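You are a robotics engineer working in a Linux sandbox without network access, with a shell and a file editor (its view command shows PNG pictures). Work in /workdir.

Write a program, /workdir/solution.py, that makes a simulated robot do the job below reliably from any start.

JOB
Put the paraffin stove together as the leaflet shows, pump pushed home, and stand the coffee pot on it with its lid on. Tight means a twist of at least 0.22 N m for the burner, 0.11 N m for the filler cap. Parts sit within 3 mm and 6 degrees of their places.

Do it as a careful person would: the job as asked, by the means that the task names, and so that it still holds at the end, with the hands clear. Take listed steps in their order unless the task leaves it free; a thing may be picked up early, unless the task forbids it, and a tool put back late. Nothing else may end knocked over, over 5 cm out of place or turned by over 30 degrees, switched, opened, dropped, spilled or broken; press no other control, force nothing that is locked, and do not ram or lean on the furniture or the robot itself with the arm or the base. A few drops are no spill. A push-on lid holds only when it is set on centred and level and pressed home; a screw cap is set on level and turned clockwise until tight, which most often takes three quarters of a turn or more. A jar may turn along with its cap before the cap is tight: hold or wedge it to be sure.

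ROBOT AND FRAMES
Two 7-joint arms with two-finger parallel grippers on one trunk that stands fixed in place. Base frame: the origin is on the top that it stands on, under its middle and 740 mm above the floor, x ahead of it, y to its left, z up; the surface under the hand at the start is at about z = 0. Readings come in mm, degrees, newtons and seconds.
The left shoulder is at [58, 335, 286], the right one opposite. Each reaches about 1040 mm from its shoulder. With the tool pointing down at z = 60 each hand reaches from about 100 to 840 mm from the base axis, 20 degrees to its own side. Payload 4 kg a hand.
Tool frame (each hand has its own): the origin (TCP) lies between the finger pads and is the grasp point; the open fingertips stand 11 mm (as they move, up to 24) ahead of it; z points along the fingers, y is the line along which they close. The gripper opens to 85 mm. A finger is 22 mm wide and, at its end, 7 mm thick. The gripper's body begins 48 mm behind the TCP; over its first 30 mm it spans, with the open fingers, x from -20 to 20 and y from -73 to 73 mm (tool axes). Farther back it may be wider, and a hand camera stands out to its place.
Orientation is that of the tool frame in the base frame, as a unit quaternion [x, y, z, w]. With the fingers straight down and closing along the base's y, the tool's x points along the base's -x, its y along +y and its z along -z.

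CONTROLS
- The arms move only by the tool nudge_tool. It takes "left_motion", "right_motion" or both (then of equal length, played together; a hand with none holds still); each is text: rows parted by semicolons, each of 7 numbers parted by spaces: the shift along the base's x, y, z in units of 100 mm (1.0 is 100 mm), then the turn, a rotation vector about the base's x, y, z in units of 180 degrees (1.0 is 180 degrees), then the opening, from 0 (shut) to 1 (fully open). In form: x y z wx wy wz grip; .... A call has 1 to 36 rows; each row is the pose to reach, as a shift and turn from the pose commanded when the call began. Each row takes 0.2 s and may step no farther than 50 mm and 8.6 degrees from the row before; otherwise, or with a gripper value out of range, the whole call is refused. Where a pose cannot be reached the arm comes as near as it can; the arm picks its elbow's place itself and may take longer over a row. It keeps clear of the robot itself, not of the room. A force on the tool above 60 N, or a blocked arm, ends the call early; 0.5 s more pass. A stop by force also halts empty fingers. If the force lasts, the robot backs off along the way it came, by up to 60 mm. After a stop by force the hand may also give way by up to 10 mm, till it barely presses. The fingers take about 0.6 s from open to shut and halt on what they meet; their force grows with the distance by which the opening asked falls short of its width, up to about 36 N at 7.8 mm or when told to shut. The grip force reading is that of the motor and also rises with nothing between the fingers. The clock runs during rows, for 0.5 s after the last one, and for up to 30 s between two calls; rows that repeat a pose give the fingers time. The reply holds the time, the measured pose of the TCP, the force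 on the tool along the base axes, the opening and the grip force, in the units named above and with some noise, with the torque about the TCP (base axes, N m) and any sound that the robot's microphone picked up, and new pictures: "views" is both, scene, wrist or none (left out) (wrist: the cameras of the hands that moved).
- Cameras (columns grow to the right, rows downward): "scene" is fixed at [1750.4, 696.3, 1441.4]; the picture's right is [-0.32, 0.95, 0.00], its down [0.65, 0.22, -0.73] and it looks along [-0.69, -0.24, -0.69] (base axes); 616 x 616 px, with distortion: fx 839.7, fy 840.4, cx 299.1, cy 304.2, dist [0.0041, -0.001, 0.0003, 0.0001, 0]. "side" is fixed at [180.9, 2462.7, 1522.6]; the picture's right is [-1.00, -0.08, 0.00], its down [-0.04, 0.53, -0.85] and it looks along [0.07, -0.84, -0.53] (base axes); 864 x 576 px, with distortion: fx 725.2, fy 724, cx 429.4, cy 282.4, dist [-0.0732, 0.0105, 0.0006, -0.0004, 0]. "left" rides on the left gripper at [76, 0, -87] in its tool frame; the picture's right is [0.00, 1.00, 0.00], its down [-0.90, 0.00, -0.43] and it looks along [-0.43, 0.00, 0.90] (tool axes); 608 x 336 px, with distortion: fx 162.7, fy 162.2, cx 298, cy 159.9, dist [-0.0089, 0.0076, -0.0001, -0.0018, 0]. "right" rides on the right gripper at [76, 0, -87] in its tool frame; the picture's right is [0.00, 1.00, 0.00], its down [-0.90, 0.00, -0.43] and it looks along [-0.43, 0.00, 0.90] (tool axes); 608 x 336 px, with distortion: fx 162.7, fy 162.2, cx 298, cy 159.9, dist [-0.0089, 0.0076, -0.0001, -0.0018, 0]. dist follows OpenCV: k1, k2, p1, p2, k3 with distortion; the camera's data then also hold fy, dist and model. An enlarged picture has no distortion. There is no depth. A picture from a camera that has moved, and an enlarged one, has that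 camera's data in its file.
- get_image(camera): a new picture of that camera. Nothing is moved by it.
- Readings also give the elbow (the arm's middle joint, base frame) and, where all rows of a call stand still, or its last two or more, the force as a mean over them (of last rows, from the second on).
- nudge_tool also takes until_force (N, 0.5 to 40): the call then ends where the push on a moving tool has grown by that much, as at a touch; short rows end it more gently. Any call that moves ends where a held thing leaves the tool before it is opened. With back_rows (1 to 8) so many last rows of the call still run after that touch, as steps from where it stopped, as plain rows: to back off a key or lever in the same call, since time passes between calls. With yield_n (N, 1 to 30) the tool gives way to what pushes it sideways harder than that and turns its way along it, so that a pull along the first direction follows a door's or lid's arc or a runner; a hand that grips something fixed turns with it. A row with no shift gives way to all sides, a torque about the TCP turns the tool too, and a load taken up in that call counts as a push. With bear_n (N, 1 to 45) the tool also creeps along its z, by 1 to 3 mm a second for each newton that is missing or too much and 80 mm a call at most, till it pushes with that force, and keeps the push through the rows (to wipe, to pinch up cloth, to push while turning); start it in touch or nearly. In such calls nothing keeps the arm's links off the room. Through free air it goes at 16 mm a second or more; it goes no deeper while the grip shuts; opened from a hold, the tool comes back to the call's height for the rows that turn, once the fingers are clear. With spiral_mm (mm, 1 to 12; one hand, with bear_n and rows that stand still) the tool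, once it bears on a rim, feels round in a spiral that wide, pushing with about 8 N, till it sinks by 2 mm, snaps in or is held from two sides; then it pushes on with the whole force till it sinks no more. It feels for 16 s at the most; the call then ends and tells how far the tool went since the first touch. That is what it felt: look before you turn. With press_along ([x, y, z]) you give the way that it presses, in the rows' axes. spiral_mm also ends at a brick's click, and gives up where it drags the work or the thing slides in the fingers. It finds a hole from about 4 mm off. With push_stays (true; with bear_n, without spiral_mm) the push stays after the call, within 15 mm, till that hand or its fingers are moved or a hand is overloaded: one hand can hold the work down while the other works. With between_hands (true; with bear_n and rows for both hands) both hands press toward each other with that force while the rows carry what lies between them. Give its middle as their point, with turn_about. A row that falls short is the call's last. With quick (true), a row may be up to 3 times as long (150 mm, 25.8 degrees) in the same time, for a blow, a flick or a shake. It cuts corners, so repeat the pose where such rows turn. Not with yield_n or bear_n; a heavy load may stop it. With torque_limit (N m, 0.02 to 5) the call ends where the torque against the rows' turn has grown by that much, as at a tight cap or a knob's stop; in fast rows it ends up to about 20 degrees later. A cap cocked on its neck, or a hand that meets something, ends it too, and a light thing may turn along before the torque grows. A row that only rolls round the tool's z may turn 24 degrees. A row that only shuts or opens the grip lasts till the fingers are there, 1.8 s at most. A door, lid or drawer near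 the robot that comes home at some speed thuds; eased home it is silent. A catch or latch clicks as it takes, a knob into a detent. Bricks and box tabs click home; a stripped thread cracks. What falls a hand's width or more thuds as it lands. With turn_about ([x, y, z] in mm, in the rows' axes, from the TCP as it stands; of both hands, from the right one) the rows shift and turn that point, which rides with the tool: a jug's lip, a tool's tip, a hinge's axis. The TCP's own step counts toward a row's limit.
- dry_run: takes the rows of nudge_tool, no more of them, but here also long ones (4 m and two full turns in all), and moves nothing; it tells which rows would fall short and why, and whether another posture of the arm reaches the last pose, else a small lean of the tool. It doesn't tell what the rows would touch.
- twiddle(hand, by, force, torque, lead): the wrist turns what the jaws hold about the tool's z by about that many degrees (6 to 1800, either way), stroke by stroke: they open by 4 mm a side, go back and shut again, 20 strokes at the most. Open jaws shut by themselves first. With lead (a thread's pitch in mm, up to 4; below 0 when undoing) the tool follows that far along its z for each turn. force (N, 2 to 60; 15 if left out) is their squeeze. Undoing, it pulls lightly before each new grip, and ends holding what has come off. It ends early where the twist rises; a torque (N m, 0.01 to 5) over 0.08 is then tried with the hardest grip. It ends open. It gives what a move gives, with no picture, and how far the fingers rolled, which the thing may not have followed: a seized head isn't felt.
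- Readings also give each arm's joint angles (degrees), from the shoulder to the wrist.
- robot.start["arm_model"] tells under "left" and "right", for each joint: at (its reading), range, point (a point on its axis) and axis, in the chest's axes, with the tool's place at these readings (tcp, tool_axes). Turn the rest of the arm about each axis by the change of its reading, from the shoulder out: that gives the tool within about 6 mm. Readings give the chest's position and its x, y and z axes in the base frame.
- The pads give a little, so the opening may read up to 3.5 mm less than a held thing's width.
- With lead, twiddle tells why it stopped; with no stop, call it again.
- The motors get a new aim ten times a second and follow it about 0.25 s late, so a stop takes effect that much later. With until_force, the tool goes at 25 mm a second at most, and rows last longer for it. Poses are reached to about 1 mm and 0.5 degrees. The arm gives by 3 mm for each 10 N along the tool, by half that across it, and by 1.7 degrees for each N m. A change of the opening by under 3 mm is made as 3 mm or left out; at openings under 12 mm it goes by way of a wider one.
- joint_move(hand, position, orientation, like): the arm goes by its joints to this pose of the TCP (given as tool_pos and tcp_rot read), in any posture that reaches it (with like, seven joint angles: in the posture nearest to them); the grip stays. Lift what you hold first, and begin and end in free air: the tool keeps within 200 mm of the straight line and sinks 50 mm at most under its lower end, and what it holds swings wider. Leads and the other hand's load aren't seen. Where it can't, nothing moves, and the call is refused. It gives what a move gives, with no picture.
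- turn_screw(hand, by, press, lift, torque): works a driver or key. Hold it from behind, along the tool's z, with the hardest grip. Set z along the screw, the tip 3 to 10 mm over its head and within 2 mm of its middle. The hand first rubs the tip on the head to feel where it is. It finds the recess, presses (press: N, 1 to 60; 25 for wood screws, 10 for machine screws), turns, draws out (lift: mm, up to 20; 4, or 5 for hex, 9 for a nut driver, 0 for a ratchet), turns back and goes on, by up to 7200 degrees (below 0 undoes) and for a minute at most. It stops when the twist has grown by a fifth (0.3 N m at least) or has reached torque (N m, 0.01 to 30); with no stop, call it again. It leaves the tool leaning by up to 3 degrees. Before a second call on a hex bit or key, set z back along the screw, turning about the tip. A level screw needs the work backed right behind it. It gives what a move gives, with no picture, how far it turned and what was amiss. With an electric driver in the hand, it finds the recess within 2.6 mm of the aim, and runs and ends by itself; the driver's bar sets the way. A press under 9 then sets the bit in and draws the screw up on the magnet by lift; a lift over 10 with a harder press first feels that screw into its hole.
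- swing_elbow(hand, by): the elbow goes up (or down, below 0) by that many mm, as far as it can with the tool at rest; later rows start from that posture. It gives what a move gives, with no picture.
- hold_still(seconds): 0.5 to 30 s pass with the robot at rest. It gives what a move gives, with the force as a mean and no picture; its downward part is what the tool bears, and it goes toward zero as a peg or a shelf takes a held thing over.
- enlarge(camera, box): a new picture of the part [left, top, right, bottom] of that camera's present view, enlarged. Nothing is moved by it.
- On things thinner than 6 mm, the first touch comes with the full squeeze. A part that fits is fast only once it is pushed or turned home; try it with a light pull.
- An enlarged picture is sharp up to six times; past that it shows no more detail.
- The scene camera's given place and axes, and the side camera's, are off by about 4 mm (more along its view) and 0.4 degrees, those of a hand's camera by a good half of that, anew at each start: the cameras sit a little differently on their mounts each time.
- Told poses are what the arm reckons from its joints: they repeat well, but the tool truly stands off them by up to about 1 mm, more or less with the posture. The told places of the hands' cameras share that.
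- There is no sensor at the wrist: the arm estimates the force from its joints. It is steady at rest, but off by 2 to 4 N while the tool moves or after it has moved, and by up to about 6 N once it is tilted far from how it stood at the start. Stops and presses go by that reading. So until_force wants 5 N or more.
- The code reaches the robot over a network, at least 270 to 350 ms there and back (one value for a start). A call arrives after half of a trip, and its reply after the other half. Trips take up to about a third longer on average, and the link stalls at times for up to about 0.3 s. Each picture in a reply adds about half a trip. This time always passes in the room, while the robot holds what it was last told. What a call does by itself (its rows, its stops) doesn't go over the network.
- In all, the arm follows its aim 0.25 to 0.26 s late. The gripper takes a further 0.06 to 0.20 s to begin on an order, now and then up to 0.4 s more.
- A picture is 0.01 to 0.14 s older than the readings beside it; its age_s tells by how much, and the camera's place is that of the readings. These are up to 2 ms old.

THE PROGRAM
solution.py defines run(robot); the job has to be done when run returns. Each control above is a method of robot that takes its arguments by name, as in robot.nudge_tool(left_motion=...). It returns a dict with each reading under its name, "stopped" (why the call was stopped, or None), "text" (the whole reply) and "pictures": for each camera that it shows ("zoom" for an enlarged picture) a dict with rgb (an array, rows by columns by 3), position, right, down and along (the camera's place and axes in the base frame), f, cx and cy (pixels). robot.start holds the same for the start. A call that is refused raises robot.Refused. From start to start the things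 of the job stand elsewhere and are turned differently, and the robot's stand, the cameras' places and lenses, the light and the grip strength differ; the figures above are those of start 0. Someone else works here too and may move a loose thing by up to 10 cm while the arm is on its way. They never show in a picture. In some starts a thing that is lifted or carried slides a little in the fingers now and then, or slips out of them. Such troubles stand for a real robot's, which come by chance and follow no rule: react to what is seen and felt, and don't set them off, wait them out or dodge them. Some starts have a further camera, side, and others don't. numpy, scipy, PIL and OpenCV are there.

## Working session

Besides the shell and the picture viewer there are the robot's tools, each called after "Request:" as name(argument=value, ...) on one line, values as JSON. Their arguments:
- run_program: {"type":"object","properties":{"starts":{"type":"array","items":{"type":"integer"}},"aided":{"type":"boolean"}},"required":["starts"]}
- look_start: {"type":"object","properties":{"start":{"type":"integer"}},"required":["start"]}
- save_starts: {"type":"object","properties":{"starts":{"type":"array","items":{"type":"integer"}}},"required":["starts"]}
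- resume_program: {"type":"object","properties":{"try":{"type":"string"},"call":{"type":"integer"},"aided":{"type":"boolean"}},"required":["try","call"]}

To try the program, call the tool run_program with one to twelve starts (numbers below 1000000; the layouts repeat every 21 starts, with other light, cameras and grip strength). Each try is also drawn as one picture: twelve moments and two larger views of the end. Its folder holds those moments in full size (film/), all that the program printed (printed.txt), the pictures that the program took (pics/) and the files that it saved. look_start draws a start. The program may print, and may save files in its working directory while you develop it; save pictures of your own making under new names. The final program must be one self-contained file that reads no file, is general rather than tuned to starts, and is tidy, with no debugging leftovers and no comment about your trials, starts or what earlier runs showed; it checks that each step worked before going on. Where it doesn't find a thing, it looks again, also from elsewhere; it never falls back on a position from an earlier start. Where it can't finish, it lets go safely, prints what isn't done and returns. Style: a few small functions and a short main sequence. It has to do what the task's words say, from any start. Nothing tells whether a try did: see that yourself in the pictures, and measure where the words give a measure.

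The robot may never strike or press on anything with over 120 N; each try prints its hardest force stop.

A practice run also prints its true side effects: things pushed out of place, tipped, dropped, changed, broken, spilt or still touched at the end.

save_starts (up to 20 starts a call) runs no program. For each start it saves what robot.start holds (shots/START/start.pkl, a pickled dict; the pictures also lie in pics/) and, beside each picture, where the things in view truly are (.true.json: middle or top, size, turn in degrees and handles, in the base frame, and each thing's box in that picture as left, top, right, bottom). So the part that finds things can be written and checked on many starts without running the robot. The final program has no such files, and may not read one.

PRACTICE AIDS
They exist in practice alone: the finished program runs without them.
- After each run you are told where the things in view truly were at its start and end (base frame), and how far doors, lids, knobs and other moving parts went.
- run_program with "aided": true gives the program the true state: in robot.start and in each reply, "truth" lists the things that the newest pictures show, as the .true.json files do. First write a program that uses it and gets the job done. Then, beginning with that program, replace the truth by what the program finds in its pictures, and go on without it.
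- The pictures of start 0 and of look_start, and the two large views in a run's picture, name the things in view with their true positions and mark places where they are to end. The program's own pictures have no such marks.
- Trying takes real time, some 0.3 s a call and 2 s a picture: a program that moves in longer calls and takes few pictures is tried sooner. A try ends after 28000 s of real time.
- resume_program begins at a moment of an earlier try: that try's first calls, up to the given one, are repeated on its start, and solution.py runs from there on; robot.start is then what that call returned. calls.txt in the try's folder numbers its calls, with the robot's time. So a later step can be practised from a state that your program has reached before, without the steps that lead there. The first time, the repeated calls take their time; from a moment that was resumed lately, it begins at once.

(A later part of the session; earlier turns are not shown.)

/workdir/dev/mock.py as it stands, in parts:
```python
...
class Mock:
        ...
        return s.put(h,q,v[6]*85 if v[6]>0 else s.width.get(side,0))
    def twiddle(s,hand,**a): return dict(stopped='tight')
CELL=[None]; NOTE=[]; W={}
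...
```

```bash
cd /workdir; sed -n 560,1000p tmp/final.py
```

```text
        local = hand_spheres(opening)
        if load and self.held:
            skin = thinned(apply(self.in_hand, self.held.shape.skin), 14)
            local = np.vstack([local, np.c_[skin, np.full(len(skin), 5)]])
        elbow, wrist, poses = self.forward(postures)
        arm = [wrist + f * (elbow - wrist) for f in (0.2, 0.4, 0.6, 0.8, 1)]
        arm += [elbow + f * (self.shoulder - elbow) for f in (0.15, 0.3, 0.45, 0.6)]
        centres = local[:, :3] @ poses[:, :3, :3].transpose(0, 2, 1) + poses[:, None, :3, 3]
        return np.concatenate([centres, np.stack(arm, 1)], 1), np.r_[local[:, 3], np.full(len(arm), 52)]

    def body_points(self, *tools):
        """Points round the arm as it stands now, or with its tool in each of the given poses."""
        postures = self.inverse(np.array(tools)) if tools else self.posture[None]
        centres, radii = self.spheres(postures, self.opening, True)
        radii = np.where(radii > 45, LINK_ROOM, radii)
        arms = [np.vstack([np.c_[arm, radii], chain(arm[-1], self.shoulder, LINK_ROOM, 5)]) for arm in centres]
        return ball_points(np.vstack(arms))

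    def outline(self):
        """The arm's links, as far as they block a view."""
        (elbow,), (wrist,), (pose,) = self.forward(self.posture[None])
        joints = [self.shoulder * [1, 1, 0], self.shoulder, elbow, wrist, apply(pose, -130 * Z)]
        return Shape([rod(a, b, 48) for a, b in zip(joints, joints[1:])], step=500)

    def clearance(self, postures, obstacles, opening=None, load=False):
        """The least gap (mm, up to 40) to the obstacles and the wall in each posture; below 0 in the table."""
        centres, radii = self.spheres(postures, self.opening if opening is None else opening, load)
        gaps = np.empty(centres.shape[:2])
        for group in (radii < 15, radii >= 15):
            gaps[:, group] = obstacles.query(centres[:, group], distance_upper_bound=radii[group].max() + 40)[0]
        if self.cell.wall is not None:
            gaps = np.minimum(gaps, self.cell.wall[2] - centres[..., :2] @ self.cell.wall[:2])
        height = centres[..., 2] - radii
        gaps = np.minimum(gaps - radii, np.where(radii > 4, height, np.where(height < 0.5, -1, 40)))
        return np.minimum(gaps.min(1), 40)

    def raised(self, posture, height):
        """The posture with the tool at least this high, as far as the arm allows."""
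        _, (wrist,), (pose,) = self.forward(posture[None])
        x, y, z = wrist - self.shoulder
        z = min(620, z + max(0, height - pose[2, 3]))
        scale = min(1, np.sqrt(max((self.upper + self.fore - 25) ** 2 - z * z, 1)) / np.hypot(x, y))
        result = self.inverse((frame(self.shoulder + [scale * x, scale * y, z] - wrist) @ pose)[None])[0]
        if np.abs(result - posture)[[4, 6]].max() > 100:
            result[4:] = posture[4:]
        return np.clip(result, *JOINT_LIMITS.T)

    def route(self, goal):
        """Postures along a clear way from the present one to the goal, or None."""
        obstacles = self.cell.obstacles(extra=self.other.body_points())
        start, ends = self.posture, np.array([self.posture, goal])
        at_ends, places = self.clearance(ends, obstacles, load=True), self.forward(ends)[2][:, :3, 3]

        def clear(corners, wanted=12):
            postures = sweep(corners, [2, 2, 2, 2, 3.5, 3.5, 8])
            from_ends = norm(self.forward(postures)[2][:, None, :3, 3] - places, axis=2)
            near_ends = (at_ends - 1 - (wanted < 20) * at_ends.clip(0) / 3 + wanted * from_ends / 200).min(1)
            return (self.clearance(postures, obstacles, load=True) >= np.minimum(wanted, near_ends)).all()

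        ways = [[start, goal]]
        ways += [[start, self.raised(start, z), self.raised(goal, z), goal] for z in (160, 230, 300, 370, 440, 520)]
        plain = next((way for wanted in (30, 15) for way in ways if clear(way, wanted)), None)
        return plain or explore(start, goal, self.trail[:-9:-1], clear)


def sweep(corners, steps):
    """Postures along straight lines between the given ones, no further apart than the steps."""
    lines = [np.linspace(a, b, int(np.abs((b - a) / steps).max()) + 2)[1:] for a, b in zip(corners, corners[1:])]
    return np.vstack([corners[0], *lines])


def explore(start, goal, trail, clear):
    """A way between two postures, or None. Trees of random steps grow from the goal and from the start's trail."""
    trees, random, weights = ([[start]], [[goal]]), np.random.default_rng(0), [1, 1, 0, 1, 0.5, 0.5, 0.2]
    for posture in trail:
        if clear([trees[0][-1][-1], posture]):
            trees[0].append(trees[0][-1] + [posture])
    for i in range(1500):
        tree, other = trees[i % 2], trees[1 - i % 2]
        aim = random.uniform((-120, -30, 0, 30, -80, 15, -160), (120, 60, 0, 135, 80, 110, 160))
        if i % 4 > 1:
            aim = random.normal(tree[random.integers(len(tree))][-1], (25, 15, 0, 15, 25, 25, 40))
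            aim = np.clip(aim, *0.97 * JOINT_LIMITS.T)
        branch = min(tree, key=lambda way: norm((way[-1] - aim) * weights))
        tip = branch[-1] + (aim - branch[-1]) * min(1, random.uniform(5, 50) / norm((aim - branch[-1]) * weights))
        if clear([branch[-1], tip]):
            tree.append(branch + [tip])
            nearest = min(other, key=lambda way: norm((way[-1] - tip) * weights))
            if clear([tip, nearest[-1]]):
                return shortened((branch + [tip] + nearest[::-1])[::-1 if i % 2 else 1], clear)
    return None


def shortened(way, clear):
    """The way without the corners that can be cut."""
    if len(way) < 3:
        return way
    return way[:1] + shortened(way[next((k for k in range(len(way) - 1, 1, -1) if clear([way[0], way[k]])), 1):], clear)


class Hand(Arm):
    """An arm's moves, its gripper and its camera. Its duty (parked, watching, holding) lasts until it moves."""

    def __init__(self, cell, side):
        super().__init__(cell, side)
        picture = cell.reading["pictures"][side]
        self.mount, self.duty, self.aim, self.grip, self.gape = np.eye(4), None, self.pose, FULL, FULL
        self.camera = inv(self.pose) @ View(picture, self.mount).told
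        self.f, self.centre = picture["f"], np.array([picture["cx"], picture["cy"]])
        self.size = np.array(picture["rgb"].shape[1::-1])

    def command(self, control, **arguments):
        """Any call that moves this hand. Gives why it was stopped, or None."""
        stopped = self.cell.call(control, **arguments)["stopped"]
        self.duty, self.aim = None, self.pose
        if self.held:
            self.held.pose = self.pose @ self.in_hand
            if self.opening < max(0.5 * self.width, self.width - 8):
                thing, self.held = self.held, None
                raise thing.fell(self.cell.obstacles(thing))
        return stopped

    def hold(self, thing, grasp):
        """Notes what the fingers have shut on."""
        self.held, self.width = thing, self.opening
        self.in_hand, self.as_taken = inv(self.pose) @ thing.pose, inv(grasp.pose)

    def play(self, poses, **options):
        """One call of rows. Gives why it was stopped, or None."""
        here = self.aim
        shifts = [(pose[:3, 3] - here[:3, 3]) / 100 for pose in poses]
        swings = [Rot.from_matrix(pose[:3, :3] @ here[:3, :3].T).as_rotvec() / np.pi for pose in poses]
        rows = np.c_[shifts, swings, np.full(len(poses), self.grip / FULL)]
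        options[f"{self.side}_motion"] = "; ".join(" ".join(f"{v:.5f}" for v in row) for row in rows)
        stopped = self.command("nudge_tool", **options)
        if not stopped and "bear_n" not in options:
            self.aim = poses[-1]
        return stopped

    def move(self, goal, step=30, **options):
        """A straight move, with rows of about that many mm. Gives why it was stopped, or None."""
        distance, angle = apart(self.aim, goal)
        count = min(36, int(max(distance / step, angle / 6)) + 1)
        return self.play([between(self.aim, goal, (i + 1) / count) for i in range(count)], **options)

    def settle(self, goal, step=30):
        """A straight move in free air."""
        for _ in range(3):
            if self.move(goal, step):
                raise self.snagged(goal, "was stopped on its way")
            distance, angle = apart(self.pose, goal)
            if distance < 1.2 and angle < 0.8:
                return
            self.aim = self.pose
        if distance > 3 or angle > 2:
            raise self.snagged(goal, "didn't get where it should")

    def swing(self, start, goal, splits=3):
        """A move by the joints; where the robot refuses it, two shorter ones. Gives whether it got there."""
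        (pose,), middle = self.forward(goal[None])[2], (start + goal) / 2
        try:
            stopped = self.command("joint_move", hand=self.side, position=pose[:3, 3].tolist(),
                                   orientation=Rot.from_matrix(pose[:3, :3]).as_quat().tolist(),
                                   like=(goal * self.signs).tolist())
        except Refused:
            return splits > 0 and self.swing(start, middle, splits - 1) and self.swing(middle, goal, splits - 1)
        if stopped:
            raise self.snagged(pose, "was stopped on its way")
        self.aim = pose
        return True

    def take_posture(self, goal):
        """Goes to a posture by a clear way. Gives whether it got there."""
        way = self.route(goal)
        if way is None:
            return False
        corners = way[:1] + [after for before, after in zip(way, way[1:]) if np.abs(after - before).max() > 0.3]
        postures = sweep(corners, [50, 40, 60, 50, 70, 60, 170])
        self.trail += corners
        return all(self.swing(*pair) for pair in zip(postures, postures[1:]))

    def travel(self, goal):
        if not self.take_posture(self.inverse(goal[None])[0]):
            raise self.snagged(goal, "found no clear way")

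        """Sets the fingers; the gape is their last opening other than shut."""
        if opening != self.grip:
            self.grip, self.gape = opening, opening or self.grip
            self.play([self.aim])

    def park(self, insist=True):
        """Takes the hand high up and outward, as far aside as the wall allows; the other one first, if need be."""
        if self.duty == "parked":
            return
        bearings = range(0 if self.cell.wall is None else 60, -31, -15)
        postures = np.array([(self.outward * bearing, -5, 0, 60, 0, 105, 0) for bearing in bearings], float)
        roomy = self.clearance(postures, self.cell.obstacles(), FULL, load=True) >= 39
        if any(self.take_posture(posture) for posture in postures[roomy][:2]):
            self.duty = "parked"
        elif insist:
            self.other.park(False)
            self.park(False)
        else:
            raise Failed(f"the {self.side} arm found no way aside")

    def picture(self, middle=0, part=1):
        """That part of the camera's picture (by its width) round a pixel."""
        half = self.size / 2 * np.clip(part, 1 / 6, 1)
        middle = np.clip(middle, half, self.size - half)
        reply = self.cell.call("enlarge", camera=self.side, box=[int(v) for v in (*(middle - half), *(middle + half))])
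        view = View(reply["pictures"]["zoom"], self.mount)
        for hand in self.cell.hands:
            fingers = finger_shape(round(hand.opening))
            view.blockers += [(fingers, hand.pose), (hand.outline(), np.eye(4))]
            view.overlooked += [apply(hand.pose, piece) for piece in fingers.pieces if hand is self]
        return view

    def pixels_of(self, points):
        """Where the points lie in the camera's picture, and the pixels to a mm there."""
        local = apply(inv(self.pose @ self.camera @ self.mount), points)
        scale = self.f / np.maximum(local[:, 2:], 30)
        return self.centre + scale * local[:, :2], scale

    def zoom(self, points, margin=8):
        """An enlarged picture that holds the points, with a margin in mm."""
        pixels, scale = self.pixels_of(points)
        low, high = (pixels - margin * scale).min(0), (pixels + margin * scale).max(0)
        return self.picture((low + high) / 2, ((high - low) / self.size).max())

    def mosaic(self, points):
        """Pictures with about one pixel to a mm that hold as many of the points as are in view."""
        pixels, scale = self.pixels_of(points)
        pixels = pixels[((pixels > 0) & (pixels < self.size * [1, 0.75])).all(1)]
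        part = np.clip(np.median(scale), 1 / 6, 1)
        tiles, counts = np.unique((pixels - pixels.min(0)) // (part * self.size), axis=0, return_counts=True)
        middles = pixels.min(0) + (tiles[counts > counts.max() / 5] + 0.5) * part * self.size
        return [self.picture(middle, part) for middle in middles]

    def go_see(self, point, distance, slant, seen=(), ignored=(), across=0 * X, busy=None):
        """Points the camera at a point from about slant degrees off the vertical, unlike the views already seen and
        square to the direction across. It keeps out of the other arm's way, or of the points that are busy."""
        aims = apply(self.camera, np.outer([distance, 1.5 * distance], unit(np.array([0, -0.28, 1]))))
        tools = np.array([turn(Y, -5) @ DOWN @ frame(-aim) for aim in aims])
        poses = product(frame(point) @ product(SPINS, turns(Y, 60, 10)), tools)
        postures, cameras = self.inverse(poses), poses @ self.camera
        rays = unit(cameras[:, :3, 3] - point)
        cost = self.strain(postures) + np.abs(np.degrees(np.arccos(rays[:, 2])) - slant) / 12 + tilt(poses) / 60
        cost += np.abs(postures - self.posture).max(1) / 200 + 8 * (rays @ across) ** 2 + np.resize([0, 2], len(poses))
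        for view in seen:
            alike = rays @ unit(view.told[:3, 3] - point)
            cost += np.maximum(0, 2 * cameras[:, :3, 0] @ view.told[:3, 0]) + 3 * np.exp((alike - 1) / 0.1)
        arm = self.other.body_points()
        sight = point + rays[:, None] * np.arange(35, distance, 10)[:, None]
        cost += 6 * (self.cell.obstacles(*ignored, extra=arm).query(sight, distance_upper_bound=20)[0].min(1) < 14)
        obstacles = self.cell.obstacles(extra=arm if busy is None else busy)
        cost[self.clearance(postures, obstacles, load=True) < 25] = np.inf
        return any(self.take_posture(postures[i]) for i in np.argsort(cost)[:4] if np.isfinite(cost[i]))


class Cell:
    """The robot's latest readings, what is known of the things around it, and how many parts are fitted."""

    def __init__(self, robot):
        self.robot, self.reading = robot, dict(robot.start)
        self.things, self.table, self.wall, self.fitted = [], None, None, 0
        self.hands = [Hand(self, side) for side in ("left", "right")]
        trunk = [chain((0, 0, 20), (0, 0, 100), 55, 4), chain((-40, 0, 110), (50, 0, 110), 35, 4),
                 chain((0, 0, 100), (-100, 0, 820), 30, 30)]
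        trunk += [chain(hand.shoulder * [1, 1, 0], hand.shoulder, LINK_ROOM, 12) for hand in self.hands]
        self.trunk = ball_points(np.vstack(trunk))

    def call(self, control, **arguments):
        try:
            reply = getattr(self.robot, control)(**arguments)
        except self.robot.Refused as reason:
            raise Refused(f"{control} was refused ({reason})") from None
        self.reading.update(reply)
        return reply

    def the(self, kind):
        return next(thing for thing in self.things if thing.kind == kind)

    def obstacles(self, *ignored, extra=None):
        ignored += tuple(hand.held for hand in self.hands)
        clouds = [thing.skin for thing in self.things if thing not in ignored]
        return cKDTree(np.vstack([self.trunk, *clouds] + ([] if extra is None else [extra])))


# ---------------------------------------------------------------- the stove's parts (mm)

SOCKETS = [turn(Z, angle) @ shift(91.1) for angle in (60, 180, 300)]
FILLER_STUD = shift(-24, -46)
SPINS = np.array([turn(Z, angle) for angle in range(0, 360, 15)])
TUBE = shift(z=38) @ turn(Y, 90)


def tank_shape():
    """The pump's tube points along x."""
    body = lathe((75.3, 5.4), (82.3, 21.1), (82.3, 46.5), (76.4, 60.8), (58, 70), (10, 77), n=48)
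    centre = [lathe((8.7, 70), (8.7, 90.3)), lathe((5, 90.3), (5, 102.5), (4, 103.5), n=16)]
    filler = [lathe((11, 65), (11, 77.5)), lathe((5, 77.5), (5, 87), (4, 88), n=16)]
    tube = apply(TUBE, lathe((11.1, 70), (11.1, 94.3)))
    pieces = [body, *centre, *(apply(FILLER_STUD, piece) for piece in filler), tube]
    pieces += [apply(socket, box(-8.3, 8.3, -5.3, 5.3, 2.3, 57.9)) for socket in SOCKETS]
    slots = [apply(socket, oblong(-6.6, 6.6, -3.5, 3.5, 57.9)) for socket in SOCKETS]
    return Shape(pieces, [apply(TUBE, lathe((10, 94.31))), *slots])


def turned_shape(*profiles, rims=(), step=1):
    """A round thing, from the profiles of its pieces and the (radius, height) of further rims."""
    sides = 48 if max(profiles[0])[0] > 50 else 32
    loops = [lathe(rim)[::1 if rim[1] else -1] for rim in rims]
    return Shape([lathe(*profile, n=sides) for profile in profiles], loops, step, symmetric=True)


def pump_shape():
    """From the leather at the origin along z to the knob."""
    return turned_shape([(6.9, 0), (6.9, 10.4)], [(2.4, 10.4), (2.4, 78.5)], [(4.7, 50.6), (6.9, 56.6), (6.9, 67)],
                        [(11.4, 67), (11.4, 74.5)], [(8.3, 78.5), (9.8, 80), (9.8, 94.5), (8.3, 96)])


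def burner_shape():
    """Its head looks much the same either way up."""
    shape = turned_shape([(10.3, 0), (10.3, 15)], [(23.5, 35.7), (23.5, 43.8)], [(23.5, 43.8), (23.5, 50)],
                         [(7, 40), (7, 55.8), (5.6, 58)], rims=[(21.5, 50)])
    shape.flip = shift(z=35.7 + 50) @ turn(X, 180)
    return shape


def leg_shape():
    """The foot is at the origin and the arm points along -x."""
    return Shape([plate([(-4.8, 0), (4.8, 0), (4.8, 164), (-1.9, 164), (-4.8, 159)], 3.8),
                  plate([(-55.9, 148.7), (-55.9, 156.2), (0, 156.2), (0, 145.6)], 3.4),
                  plate([(-11.4, 146.3), (-4.6, 138.8), (0, 150), (-11.4, 150)], 3.0),
                  plate([(-6.8, 156), (-1.9, 163.8), (0, 156)], 3.0)], step=1)


def pot_shape():
    """The handle points along x."""
    handle = [(44, 0, 77), (87.5, 0, 79.8), (93.4, 0, 44.5), (87.8, 0, 34.5), (58, 0, 24.3)]
    spout = [((-58, 0, 29.8), 9.3), ((-77.9, 0, 49.9), 7.3), ((-83.4, 0, 76.4), 5.3), ((-96.2, 0, 89.2), 4.2)]
    pieces = [lathe((55.6, 0), (61.8, 6.8), (60.2, 40.7), (55.4, 52.3), (40.4, 89), n=48)]
    pieces += [lathe((40.6, 80), (40.6, 91), n=48)] + [rod(a, b, 5.2) for a, b in zip(handle, handle[1:])]
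    pieces += [rod(a, b, ra, rb) for (a, ra), (b, rb) in zip(spout, spout[1:])]
    return Shape(pieces)


def lid_shape():
    return turned_shape([(38, 0), (38, 9.5)], [(44.1, 9.5), (44.1, 11), (30, 18), (8, 23)], [(4.5, 20), (4.5, 30)],
                        [(11, 30), (11, 37.9), (7.9, 41)])


def stand_shape():
    sockets = [box(14.5, 34.5, y - 8.5, y + 8.5, 10.3, 44.5) for y in (-50, 0, 50)]
    return Shape([box(-39.7, 39.7, -74.8, 74.8, 0, 10.3), *sockets])


def rest_shape():
    cradle = [box(-3, 3, -8.4, 8.4, 5, 13), box(-3, 3, 8.4, 14.6, 5, 21.5), box(-3, 3, -14.6, -8.4, 5, 21.5)]
    return Shape([box(-50, 50, -20, 20, 0, 5)] + [piece + x * X for piece in cradle for x in (-40.2, 14.2)])


LEG_PLACES = [shift(23.9, y, 18) @ turn(Y, -3) for y in (-50, 0, 50)]
HOLDERS = {"leg stand": ("leg", LEG_PLACES), "pump rest": ("pump", [shift(-47, 0, 20) @ turn(Y, 90)])}
IN_HOLDERS = [kind for kind, _ in HOLDERS.values()]
ON_THE_TABLE = ["tank", "pot", "ring", "leg stand", "lid", "pump rest", "peg",
                "spirit cup", "large cap", "filler cap", "burner", "small cap"]
CAPS = {"filler cap": 27, "spirit cup": 50.5, "small cap": 22, "large cap": 39.3}
WEIGHTS = {"tank": 5.6, "pot": 3.3}
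# The ways in which a thing may come to lie on the table, as rotation vectors (degrees).
TUMBLES = {
    "pump": [86 * X],
    "burner": [a * X for a in (68, 90, 0, 156, 180)],
    "leg": [-71 * Y, 90 * Y, 90 * X, -90 * X],
    "pot": [0 * X, *(a * X + b * Y for a in (-77, 77) for b in (-54, 54)), 180 * X],
    "ring": [a * X for a in (0, 180, 22, 158, 42, 138)],
    "lid": [0 * X, 140 * X, 180 * X],
    **{kind: [0 * X, 90 * X, 180 * X] for kind in CAPS},
}
SHAPES = {
    "tank": tank_shape(),
    "pump": pump_shape(),
    "burner": burner_shape(),
    "leg": leg_shape(),
    "pot": pot_shape(),
    "lid": lid_shape(),
    "filler cap": turned_shape([(13.3, 0), (13.55, 9), (13.55, 17.2), (5, 18)], rims=[(7.1, 0)]),
    "spirit cup": turned_shape([(25.2, 0), (25.2, 13.7)], rims=[(22.3, 13.7), (5.4, 0)]),
    "small cap": turned_shape([(11, 0), (11, 19), (10, 20.1)], rims=[(10, 20.11), (8.5, 0)]),
    "large cap": turned_shape([(19.6, 0), (19.6, 22.5), (18, 26.2), (3, 28)], rims=[(16.4, 0)]),
    "ring": turned_shape([(80.3, 0), (80.3, 8), (78.3, 10)], rims=[(36, 10), (36, 0)], step=1.5),
    "peg": turned_shape([(27.2, 0), (27.2, 10.2)], [(4.5, 10.2), (4.5, 22)]),
    "leg stand": stand_shape(),
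    "pump rest": rest_shape(),
    "leaflet": Shape([np.vstack([oblong(-210, 210, -97, -95, 0), oblong(-210, 210, 46, 48, 265)])], step=6),
    "leaflet's room": Shape([np.vstack([oblong(-222, 222, -112, -60, 0), oblong(-222, 222, 35, 60, 270)])], step=50),
    "table": Shape([box(-700, 700, -440, 440, -1, 0)], step=15),
}


class Thing:
    """Something on the table or on the stove. It is lost while its pose is only a guess.
    Its offset, where known, is how far it rests to the side of its place on the stove."""

    def __init__(self, kind, pose=None):
        self.kind, self.shape, self.weight = kind, SHAPES[kind], WEIGHTS.get(kind, 1)
        self.lost, self.dropped, self.refits = pose is None, False, 0
        self.rest_at(self.tumbles[0] if self.lost else pose)

    def rest_at(self, pose):
        self.pose, self.level, self.rest, self.offset = pose, pose[2, 3], pose, None

    def fell(self, obstacles):
        """Takes it to have dropped straight down: back to where it was, or onto whatever is below."""
        if norm((self.pose - self.rest)[:2, 3]) < 15:
            self.pose = self.rest
        else:
            while self.skin[:, 2].min() > 0 and obstacles.query(self.skin)[0].min() > 3:
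                self.pose = shift(z=-2) @ self.pose
        self.rest_at(self.pose)
        self.lost = self.dropped = True
        return Failed(f"the {self.kind} slipped out of the fingers")

    def missed(self):
        self.lost = True
        return Failed(f"the {self.kind} is not where it was")

    @property
    def corners(self):
        return apply(self.pose, self.shape.corners)

    @property
    def skin(self):
        """Points on its surface; while it is lost, also where it last rested."""
        return np.vstack([apply(pose, self.shape.skin) for pose in (self.pose, self.rest)[:1 + self.lost]])

    @property
    def middle(self):
        return apply(self.pose, self.shape.middle)
```

```bash
cd /workdir; sed -i "s/stopped='tight'/stopped='the twist at the wrist rose'/" dev/mock.py; sed -n 1000,1400p tmp/final.py
```

```text
    @property
    def on_table(self):
        return self.corners[:, 2].min() < 8

    @property
    def tumbles(self):
        """The poses in which it may come to lie on the table, apart from its turn about the vertical."""
        return [self.shape.lying(tip) for tip in TUMBLES.get(self.kind, [0 * X])]

    @property
    def as_it_lay(self):
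        return max(self.tumbles, key=lambda rest: rest[2, :3] @ self.rest[2, :3])

    @property
    def next_rest(self):
        """How it is to be put down next: upright if it can stand."""
        return self.as_it_lay if self.kind in IN_HOLDERS else np.eye(4)

    def variants(self, pose):
        """The poses in which the thing is the same as in this one."""
        level = turn(Z, np.degrees(np.arctan2(pose[2, 1], pose[2, 0])) * (tilt(pose) > 20))
        return pose @ level @ SPINS if self.shape.symmetric else pose[None]


# ---------------------------------------------------------------- keeping track of things

SEEN, FOUND, SURE = 0.28, 0.34, 0.45
STANDING, LYING, FREE = (3, 3, 0.5, 0, 0, 3), (2, 2, 1, 2, 2, 3), (3, 3, 3, 4, 4, 4)
HELD, HELD_FLAT = (4, 1, 3, 1, 5, 1), (4, 0, 3, 0, 5, 0)


def among_things(cell, thing, views):
    """The views, with the other things as what may hide this one."""
    views = [copy(view) for view in views]
    for view in views:
        others = [t for t in cell.things if t is not thing and not t.lost]
        others = [t for t in others if view.within(view.project(t.corners), -30).any()]
        view.blockers = view.blockers + [(t.shape, t.pose) for t in others]
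    return views


def locate(cell, thing, views, guess, moves, spread, about):
    """Fits the thing to the views, from the guess and from the best of its moves, which lie about 2 mm apart.
    The moves and the spread are in the axes of the pose "about". Gives its score, or 0 if it isn't seen."""
    views = among_things(cell, thing, views)
    starts = [guess] + search(thing.shape, about @ moves @ inv(about) @ guess, views, 2, 3)
    fits = [refine(thing.shape, pose, views, spread, 3, about) for pose in starts]
    pose, score = max(fits, key=lambda fit: fit[1] + 0.02 * (fit is fits[0]))
    if thing.dropped and thing.kind in (*CAPS, "ring") and all(hand.held is not thing for hand in cell.hands):
        flipped = refine(thing.shape, pose @ thing.shape.flip, views, spread, 3, about)
        pose, score = max((pose, score), flipped, key=lambda fit: evidence(thing.shape, fit[0], views))
    if score < SEEN:
        return 0
    thing.pose = pose
    return score


def recheck(cell, thing, views):
    """Finds a thing close to where it stood. Gives whether it is there."""
    upright = tilt(thing.pose) < 1
    turnable = not (upright and thing.shape.symmetric)
    spread = np.multiply(STANDING if upright else LYING, [1, 1, 1, 1, 1, turnable])
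    guess = shift(z=thing.level - thing.pose[2, 3]) @ thing.pose
    moves = product(grid(14, 14), turns(Z, 12 * turnable, 2))
    score = locate(cell, thing, views, guess, moves, spread, frame(thing.middle))
    thing.pose = thing.shape.grounded(thing.pose)
    return score > 0


def look_in_hand(hand, views):
    """Finds how the held thing has slid and turned between the pads; the first view is the hand's own.
    Gives whether it is seen."""
    thing, tool, before = hand.held, views[0].pose @ inv(hand.camera @ hand.mount), hand.held.pose
    guess, spread = (tool @ hand.as_taken, HELD_FLAT) if thing.kind == "leg" and hand.width < 6 else (before, HELD)
    moves = product(grid(x=14, z=14), turns(Y, 24, 1.5 if thing.kind in IN_HOLDERS else 4))
    score = locate(hand.cell, thing, views, guess, moves, spread, tool)
    if score < FOUND:
        moves = product(grid(18, 4, 30), product(turns(X, 12, 4), turns(Y, 32, 4)))
        score = locate(hand.cell, thing, views, thing.pose, moves, FREE, tool)
    hand.in_hand = inv(hand.pose) @ thing.pose
    if max(apart(inv(hand.pose) @ before @ inv(hand.in_hand), np.eye(4))) > 10:
        raise Failed(f"the {thing.kind} has slid in the fingers")
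    return score > 0


def calibrate(hand, lookouts):
    """Finds how the camera truly sits on the hand, from views of the tank from near and far."""
    cell, tank, views = hand.cell, hand.cell.the("tank"), []
    hand.other.park()
    for slant in (35, 35, 35, 10):
        if hand.go_see(tank.middle, 290, slant, views, [tank]):
            views.append(hand.zoom(tank.corners))
    far = [view for some in lookouts for view in some if view.mount is hand.mount and view.clear(tank.corners).any()]
    both, fits = among_things(cell, tank, views + far), []
    for start in grid(4, 4, step=4):
        hand.mount[:] = start
        pose, = search(tank.shape, tank.pose @ product(grid(14, 14), turns(Z, 3, 1.5)), views or far, 8, 1)
        for reach in (8, 4, 2):
            pose, score = refine(tank.shape, pose, both, (3, 3, 0, 0, 0, 2), reach, mount=hand.mount, play=3)
        fits.append((score, pose, hand.mount.copy()))
    score, tank.pose, hand.mount[:] = max(fits, key=lambda fit: fit[0])


def watch(hand, thing, base, point, busy=None):
    """Views of the thing from this hand and, from the side, from the other. With both, the base is found anew and
    each camera's view is brought into line with it."""
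    cell, other, points = hand.cell, hand.other, np.vstack([thing.corners, point])
    across = unit(np.cross(Z, hand.pose[:3, 1]))
    if other.duty != "watching" and not other.go_see(point, 260, 55, (), [thing, base], across, busy):
        return [hand.zoom(points)]
    other.duty = "watching"
    pairs = [[h.zoom(points), h.zoom(base.corners)] for h in (hand, other)]
    if not recheck(cell, base, sum(pairs, [])):
        raise base.missed()
    for pair in pairs:
        pair[0].mount = pair[1].mount = pair[0].mount.copy()
        for reach, play in ((5, 0.5), (2, 0.2)):
            refine(base.shape, base.pose, among_things(cell, base, pair), np.zeros(6), reach,
                   mount=pair[0].mount, play=play)
    return [pair[0] for pair in pairs]


# ---------------------------------------------------------------- finding things

Fit = namedtuple("Fit", "score pose marks lookout")
LOOKOUTS = [(-40, 0, 0, 75, 0, 105, 0), (-15, 15, 0, 45, 0, 100, 0), (5, -5, 0, 60, 0, 105, 0)]
SWINGS = (0, 35, -20, 60, 18)


class Hopeless(Exception):
    """The job can't be finished."""


def look_round(cell, swing):
    """Views of the table from high up: for each lookout the whole picture, then enlarged parts of it."""
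    lookouts, ground = [], (shift(500) @ grid(580, 860, step=20))[:, :3, 3]
    for hand in cell.hands:
        hand.take_posture(hand.raised(hand.posture, 500))
        hand.set_grip(0 if hand.held else FULL)
    for hand in cell.hands:
        hand.other.park()
        for bearing, *joints in LOOKOUTS:
            posture = np.array([hand.outward * (bearing + swing), *joints])
            room = hand.clearance(posture[None], cell.obstacles(extra=hand.other.body_points()), load=True)
            if room > 20 and hand.take_posture(posture):
                eye = (hand.pose @ hand.camera)[:3, 3]
                below = ground[norm((ground - eye)[:, :2], axis=1) < 0.9 * eye[2]]
                lookouts.append([hand.picture()] + hand.mosaic(below))
    return lookouts


def likeliest(shape, rest, places, views, slack):
    """The three poses that suit the views best, with the shape at rest near one of the places and turned any way."""
    step = 360 if shape.symmetric and tilt(rest) < 5 else 90 * slack / shape.radius
    rest = frame(apply(rest, shape.middle) * [-1, -1, 0]) @ rest
    rough = search(shape, product(np.float32(places), np.float32(turns(Z, 180, step) @ rest)), views, slack, 40)
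    finer = product(grid(slack, slack, step=0.33 * slack), turns(Z, step % 360, 0.33 * step))
    return search(shape, product(np.array(rough) @ inv(rest), finer @ rest), views, slack / 2.5, 3)


def ranked(fits, tolerance):
    """The poses of unlike fits, in the order of the votes that they get from the lookouts."""
    fits, tally = sorted(fits, key=lambda fit: fit.score), []
    while fits:
        alike = [norm(fit.marks - fits[-1].marks, axis=1).max() < tolerance for fit in fits]
        votes = {fit.lookout: max(0, fit.score - 0.25) for fit in compress(fits, alike)}
        tally.append((sum(votes.values()), fits[-1].pose))
        fits = list(compress(fits, np.logical_not(alike)))
    return [pose for votes, pose in sorted(tally, key=lambda entry: -entry[0]) if votes > 0.05]


def known_pieces(cell, with_rim):
    """Pieces of the known things on which nothing else can lie and, with_rim, of the table's edge."""
    things = [t for t in cell.things if not t.lost and t.kind not in ("ring", "pump rest")]
    pieces = [apply(t.pose, piece) for t in things for piece in t.shape.pieces]
    if with_rim:
        rim = apply(cell.table, oblong(-700, 700, -440, 440, 0))
        for a, b in zip(rim, np.roll(rim, 1, 0)):
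            pieces += list(np.linspace([a, (29 * a + b) / 30], [(a + 29 * b) / 30, b], 30))
    return pieces


def detect(cell, shape, rests, lookouts, near=0 * X, within=np.inf):
    """The poses in which the shape seems to lie on the table within that distance of a point, the likeliest first."""
    slack, fits = 0.8 * shape.radius ** 0.5, []
    if cell.table is None:
        places = shift(300) @ grid(600, 600, step=slack)
    else:
        places = cell.table @ grid(700, 440, step=slack)
    places = places[norm(places[:, :2, 3] - near[:2], axis=1) < within]
    known = known_pieces(cell, with_rim=cell.table is not None and shape.radius < 200)
    for number, views in enumerate(lookouts):
        views = among_things(cell, None, views)
        for view in views:
            view.overlooked = view.overlooked + known
        for rest in rests:
            in_sight = np.any([view.clear(places[:, :3, 3] + apply(rest, shape.middle)[2] * Z) for view in views], 0)
            spread = (slack, slack, 0, 0, 0, 8) if tilt(rest) < 5 else (slack, slack, 3, 8, 8, 8)
            for pose in likeliest(shape, rest, places[in_sight], views, slack) if in_sight.any() else ():
                pose, score = refine(shape, exact(pose), views, spread, 0.6 * slack, frame(apply(pose, shape.middle)))
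                fits.append(Fit(score, pose, apply(pose, shape.marks), number))
    return ranked(fits, 12 + slack)


def by_handiness(cell, thing):
    """The hands in the order in which they are fit to look at the thing."""
    return sorted(cell.hands, key=lambda hand: (bool(hand.held), abs(norm((hand.shoulder - thing.middle)[:2]) - 450)))


def close_views(cell, thing):
    """Two views of the place where the thing is thought to be; three of a dropped thing."""
    views = []
    for hand in by_handiness(cell, thing):
        for slant in (15, 40, 40)[len(views):2 + thing.dropped]:
            hand.other.park()
            if hand.go_see(thing.middle, 190 + thing.shape.radius, slant, views, [thing]):
                views.append(hand.zoom(thing.corners, 40 if thing.dropped else 20))
    return views


def plausible(cell, thing, pose):
    """Whether the thing can be in that pose: where it last was, or else resting on the table or on something,
    mostly in the open, and with edges of its own rather than those of other things."""
    if norm(apply(pose, thing.shape.marks) - apply(thing.rest, thing.shape.marks), axis=1).max() < 15:
        return True
    points, others = apply(pose, thing.shape.skin), [t for t in cell.things if not t.lost and t is not thing]
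    eye = points.mean(0) + 1000 * Z
    hidden = np.any([t.shape.hides(apply(inv(t.pose), eye), apply(inv(t.pose), points)) for t in others], 0)
    their_edges = cKDTree(np.vstack([apply(t.pose, t.shape.points) for t in others]))
    borrowed = their_edges.query(apply(pose, thing.shape.points))[0] < 4
    resting = min(points[:, 2].min(), cell.obstacles(thing).query(points)[0].min()) < 8
    return resting and points[:, 2].min() > -5 and hidden.mean() < 0.5 and borrowed.mean() < 0.45


def sharpen(cell, thing, guess, views):
    """The score and the pose of the thing's best fit near the guess.
    A leg's straight post suits many edges, and counts for less."""
    thing.pose = guess
    about = frame(thing.middle) @ turn(Z, np.degrees(np.arctan2(guess[1, 2], guess[0, 2])))
    if tilt(guess) < 1:
        moves, spread = product(grid(12, 12), turns(Z, 0 if thing.shape.symmetric else 180, 2.5)), (3, 3, 0, 0, 0, 3)
    else:
        moves, spread = product(grid(12, 12, 12), product(turns(Z, 15, 5), turns(Y, 20, 5))), FREE
    score = locate(cell, thing, views, guess, moves, spread, about) * (0.85 if thing.kind == "leg" else 1)
    return score * plausible(cell, thing, thing.pose), thing.shape.grounded(thing.pose)


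def look_closely(cell, thing, guess):
    """Checks and sharpens a guess. A fallen thing may lean on others in any way, the burner may have its nut on
    either side of its head, and a leg's post its arm at either end and to any side. Gives the score and the pose."""
    thing.pose, shape = guess, thing.shape
    if not (views := close_views(cell, thing)):
        return 0, guess
    fit, shown = sharpen(cell, thing, guess, views), among_things(cell, thing, views)

    def fitted(pose):
        return refine(shape, pose, shown, FREE, 3, frame(apply(pose, shape.middle)))[0]

    def bettered(poses):
        poses = [pose for pose in poses if plausible(cell, thing, pose)]
        poses.sort(key=lambda pose: -evidence(shape, pose, shown))
        fits = [fit] + [sharpen(cell, thing, shape.grounded(pose), views) for pose in poses[:1]]
        return max(fits, key=lambda fit: evidence(shape, fit[1], shown) if fit[0] else -np.inf)

    if (thing.dropped or tilt(guess) > 5) and fit[0] < SURE:
        spins = SPINS[::24 if shape.symmetric else 6]
        fit = bettered(home_in(shape, pose @ spin, shown) for pose in (guess, guess @ shape.flip) for spin in spins)
    if thing.kind == "burner":
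        fit = bettered([fitted(fit[1] @ shape.flip)])
    if thing.dropped and thing.kind == "leg":
        rolls = product(turns(Z, 180, 3), grid(z=40))
        twins = [twin for pose in (fit[1], fit[1] @ shape.flip) for twin in search(shape, pose @ rolls, shown, 3, 3)]
        fit = bettered(map(fitted, twins))
    return fit


def confirm(cell, thing, guesses, enough=FOUND):
    """Settles on the best of the guesses for a thing, by close looks; without any good one it stays lost."""
    best, thing.lost = (0, thing.pose), True
    for guess in guesses:
        if best[0] < SURE:
            best = max(best, look_closely(cell, thing, guess), key=lambda option: option[0])
    thing.pose, thing.lost = thing.rest, best[0] < enough
    if not thing.lost:
        thing.rest_at(best[1])


def find_room(cell, pictures):
    """Finds the table and the leaflet, which faces the robot.
    The wall stands behind the table's edge on the leaflet's side."""
    cell.table = next(iter(detect(cell, SHAPES["table"], [np.eye(4)], [pictures])), None)
    if cell.table is not None:
        for pose in detect(cell, SHAPES["leaflet"], [np.eye(4)], [pictures]):
            if inv(pose)[1, 3] < 0:
                cell.things.insert(0, Thing("leaflet's room", pose))
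                back = cell.table[:3, 1] * np.sign((inv(cell.table) @ pose)[1, 3])
                cell.wall = np.r_[back[:2], back @ cell.table[:3, 3] + 450]
                return True
    cell.table = None
    return False


def find_things(cell, things, lookouts, anyhow, within):
    """Looks for the things within that distance of where they last were: as they were set down and, if dropped or
    with anyhow, as they may have tumbled. The big ones are placed roughly before a hand goes near."""
    def guesses(thing):
        rests = ([] if thing.dropped else [thing.rest]) + (thing.tumbles if thing.dropped or anyhow else [])
        return detect(cell, thing.shape, rests, lookouts, thing.middle, within)[:3]

    rough = {}
    for thing in things:
        if thing.shape.radius > 100 and (poses := guesses(thing)):
            rough[thing], thing.pose, thing.lost = poses, poses[0], False
    for hand in cell.hands if cell.the("tank") in rough else ():
        calibrate(hand, lookouts)
    for thing in things:
        confirm(cell, thing, rough.get(thing) or guesses(thing))


def find_lost(cell, within=280):
    """Looks where a thing last was, then nearby, then all over the table from other lookouts each time,
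    until nothing is lost."""
    for thing in cell.things:
        if thing.lost and cell.table is not None:
            confirm(cell, thing, [thing.pose], FOUND if thing.kind in WEIGHTS else SURE)
    for swing in SWINGS:
        if lost := [thing for thing in cell.things if thing.lost]:
            lookouts = look_round(cell, swing if cell.wall is not None else -abs(swing) / 3)
            if cell.table is not None or find_room(cell, [views[0] for views in lookouts]):
                find_things(cell, lost, [views[1:] for views in lookouts], swing != 0, np.inf if swing else within)
    if lost := [thing.kind for thing in cell.things if thing.lost]:
        raise Hopeless(f"not found: {', '.join(lost)}")


def survey(cell):
    """Finds everything on the table, the big things first."""
    cell.things = [Thing(kind) for kind in ON_THE_TABLE]
    for holder, (kind, places) in HOLDERS.items():
        cell.the(holder).shape = SHAPES[holder].joined(SHAPES[kind], *places)
    find_lost(cell, np.inf)
    for holder, (kind, places) in HOLDERS.items():
        cell.the(holder).shape = SHAPES[holder]
        cell.things += [Thing(kind, cell.the(holder).pose @ place) for place in places]


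# ---------------------------------------------------------------- choosing grasps

Grasp = namedtuple("Grasp", "pose width gape cost")
# What a hand does with a part (fits it, sets it on a spot, or hands it over to another plan), and each grasp's cost.
Plan = namedtuple("Plan", "cost hand spot after", defaults=(None, None))
LEANS = (0, -12, 12, -24, 24, -36, 36, -48, 48)
HOVER, NEAR, PUSH_GAP = 70, 42, 7
MEETINGS = product(shift(420, 0, 330) @ grid(y=80, step=80),
                   product(product(SPINS, turns(Y, 75, 15)), SPINS @ turn(Y, 90)))


def pinches(width, places, leans=LEANS, depth=9, floor=-np.inf, play=14):
    """Grasps from above each place and closing along its y, leaned about that line. The fingers come with that much
    play and reach depth past the place, less where they would come below the floor."""
    grasps = []
    for place in places:
        for lean in leans:
            c, s = np.cos(np.radians(lean)), abs(np.sin(np.radians(lean)))
            rise = max(0, floor - (place[2, 3] - depth * c - 11 * s))
            pose = shift(z=rise) @ place @ turn(Y, lean) @ DOWN @ shift(z=depth - fingertip(width))
            grasps.append(Grasp(pose, width, min(FULL, width + play), (lean / 25) ** 2))
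    return grasps


def both_ways(*places):
    return [place @ turn(Z, angle) for place in places for angle in (0, 180)]


def socket_holds(*sockets):
    """Grasps that hold the tank by a leg's socket, leaned away from it."""
    places = [socket @ shift(6, 0, 48) for socket in sockets]
    grasps = pinches(10.6, places, range(0, 61, 12))
    return [g._replace(pose=pose, cost=g.cost / 4) for g in grasps for pose in both_ways(g.pose)]


def pot_grasps():
    """By the rim, whose curve is the thicker to the fingers the more they lean;
    from the side by the handle, at worst by the spout."""
    angles = (60, 90, 120, 150, 210, 240, 270, 300)
    rim = both_ways(*(turn(Z, angle) @ shift(43, 0, 82) @ turn(Y, -20) @ turn(Z, 90) for angle in angles))
    handle = shift(91.3, 0, 57) @ turn(Y, -10) @ turns(Z, 90, 15)
    spout = turn(Z, 180) @ shift(80.2, 0, 61) @ turn(Y, 13.3) @ turns(Z, 60, 30)
    grasps = [g._replace(cost=4 * g.cost)
              for lean in LEANS for g in pinches(4 + abs(lean) / 9, rim, [lean], 25, play=26)]
    sideways = pinches(11, handle, (66, 78), play=20) + pinches(11, handle[::2], (95, 115), play=20)
    sideways = [g._replace(cost=8) for g in sideways] + [g._replace(cost=30) for g in pinches(13, spout, (70, 95))]
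    return grasps + [g._replace(pose=pose) for g in sideways for pose in both_ways(g.pose)]


def dearer(grasps, extra, pose=np.eye(4)):
    """The grasps as a second choice, moved by that pose."""
    return [g._replace(pose=pose @ g.pose, cost=g.cost + extra) for g in grasps]


def leg_grasps():
```

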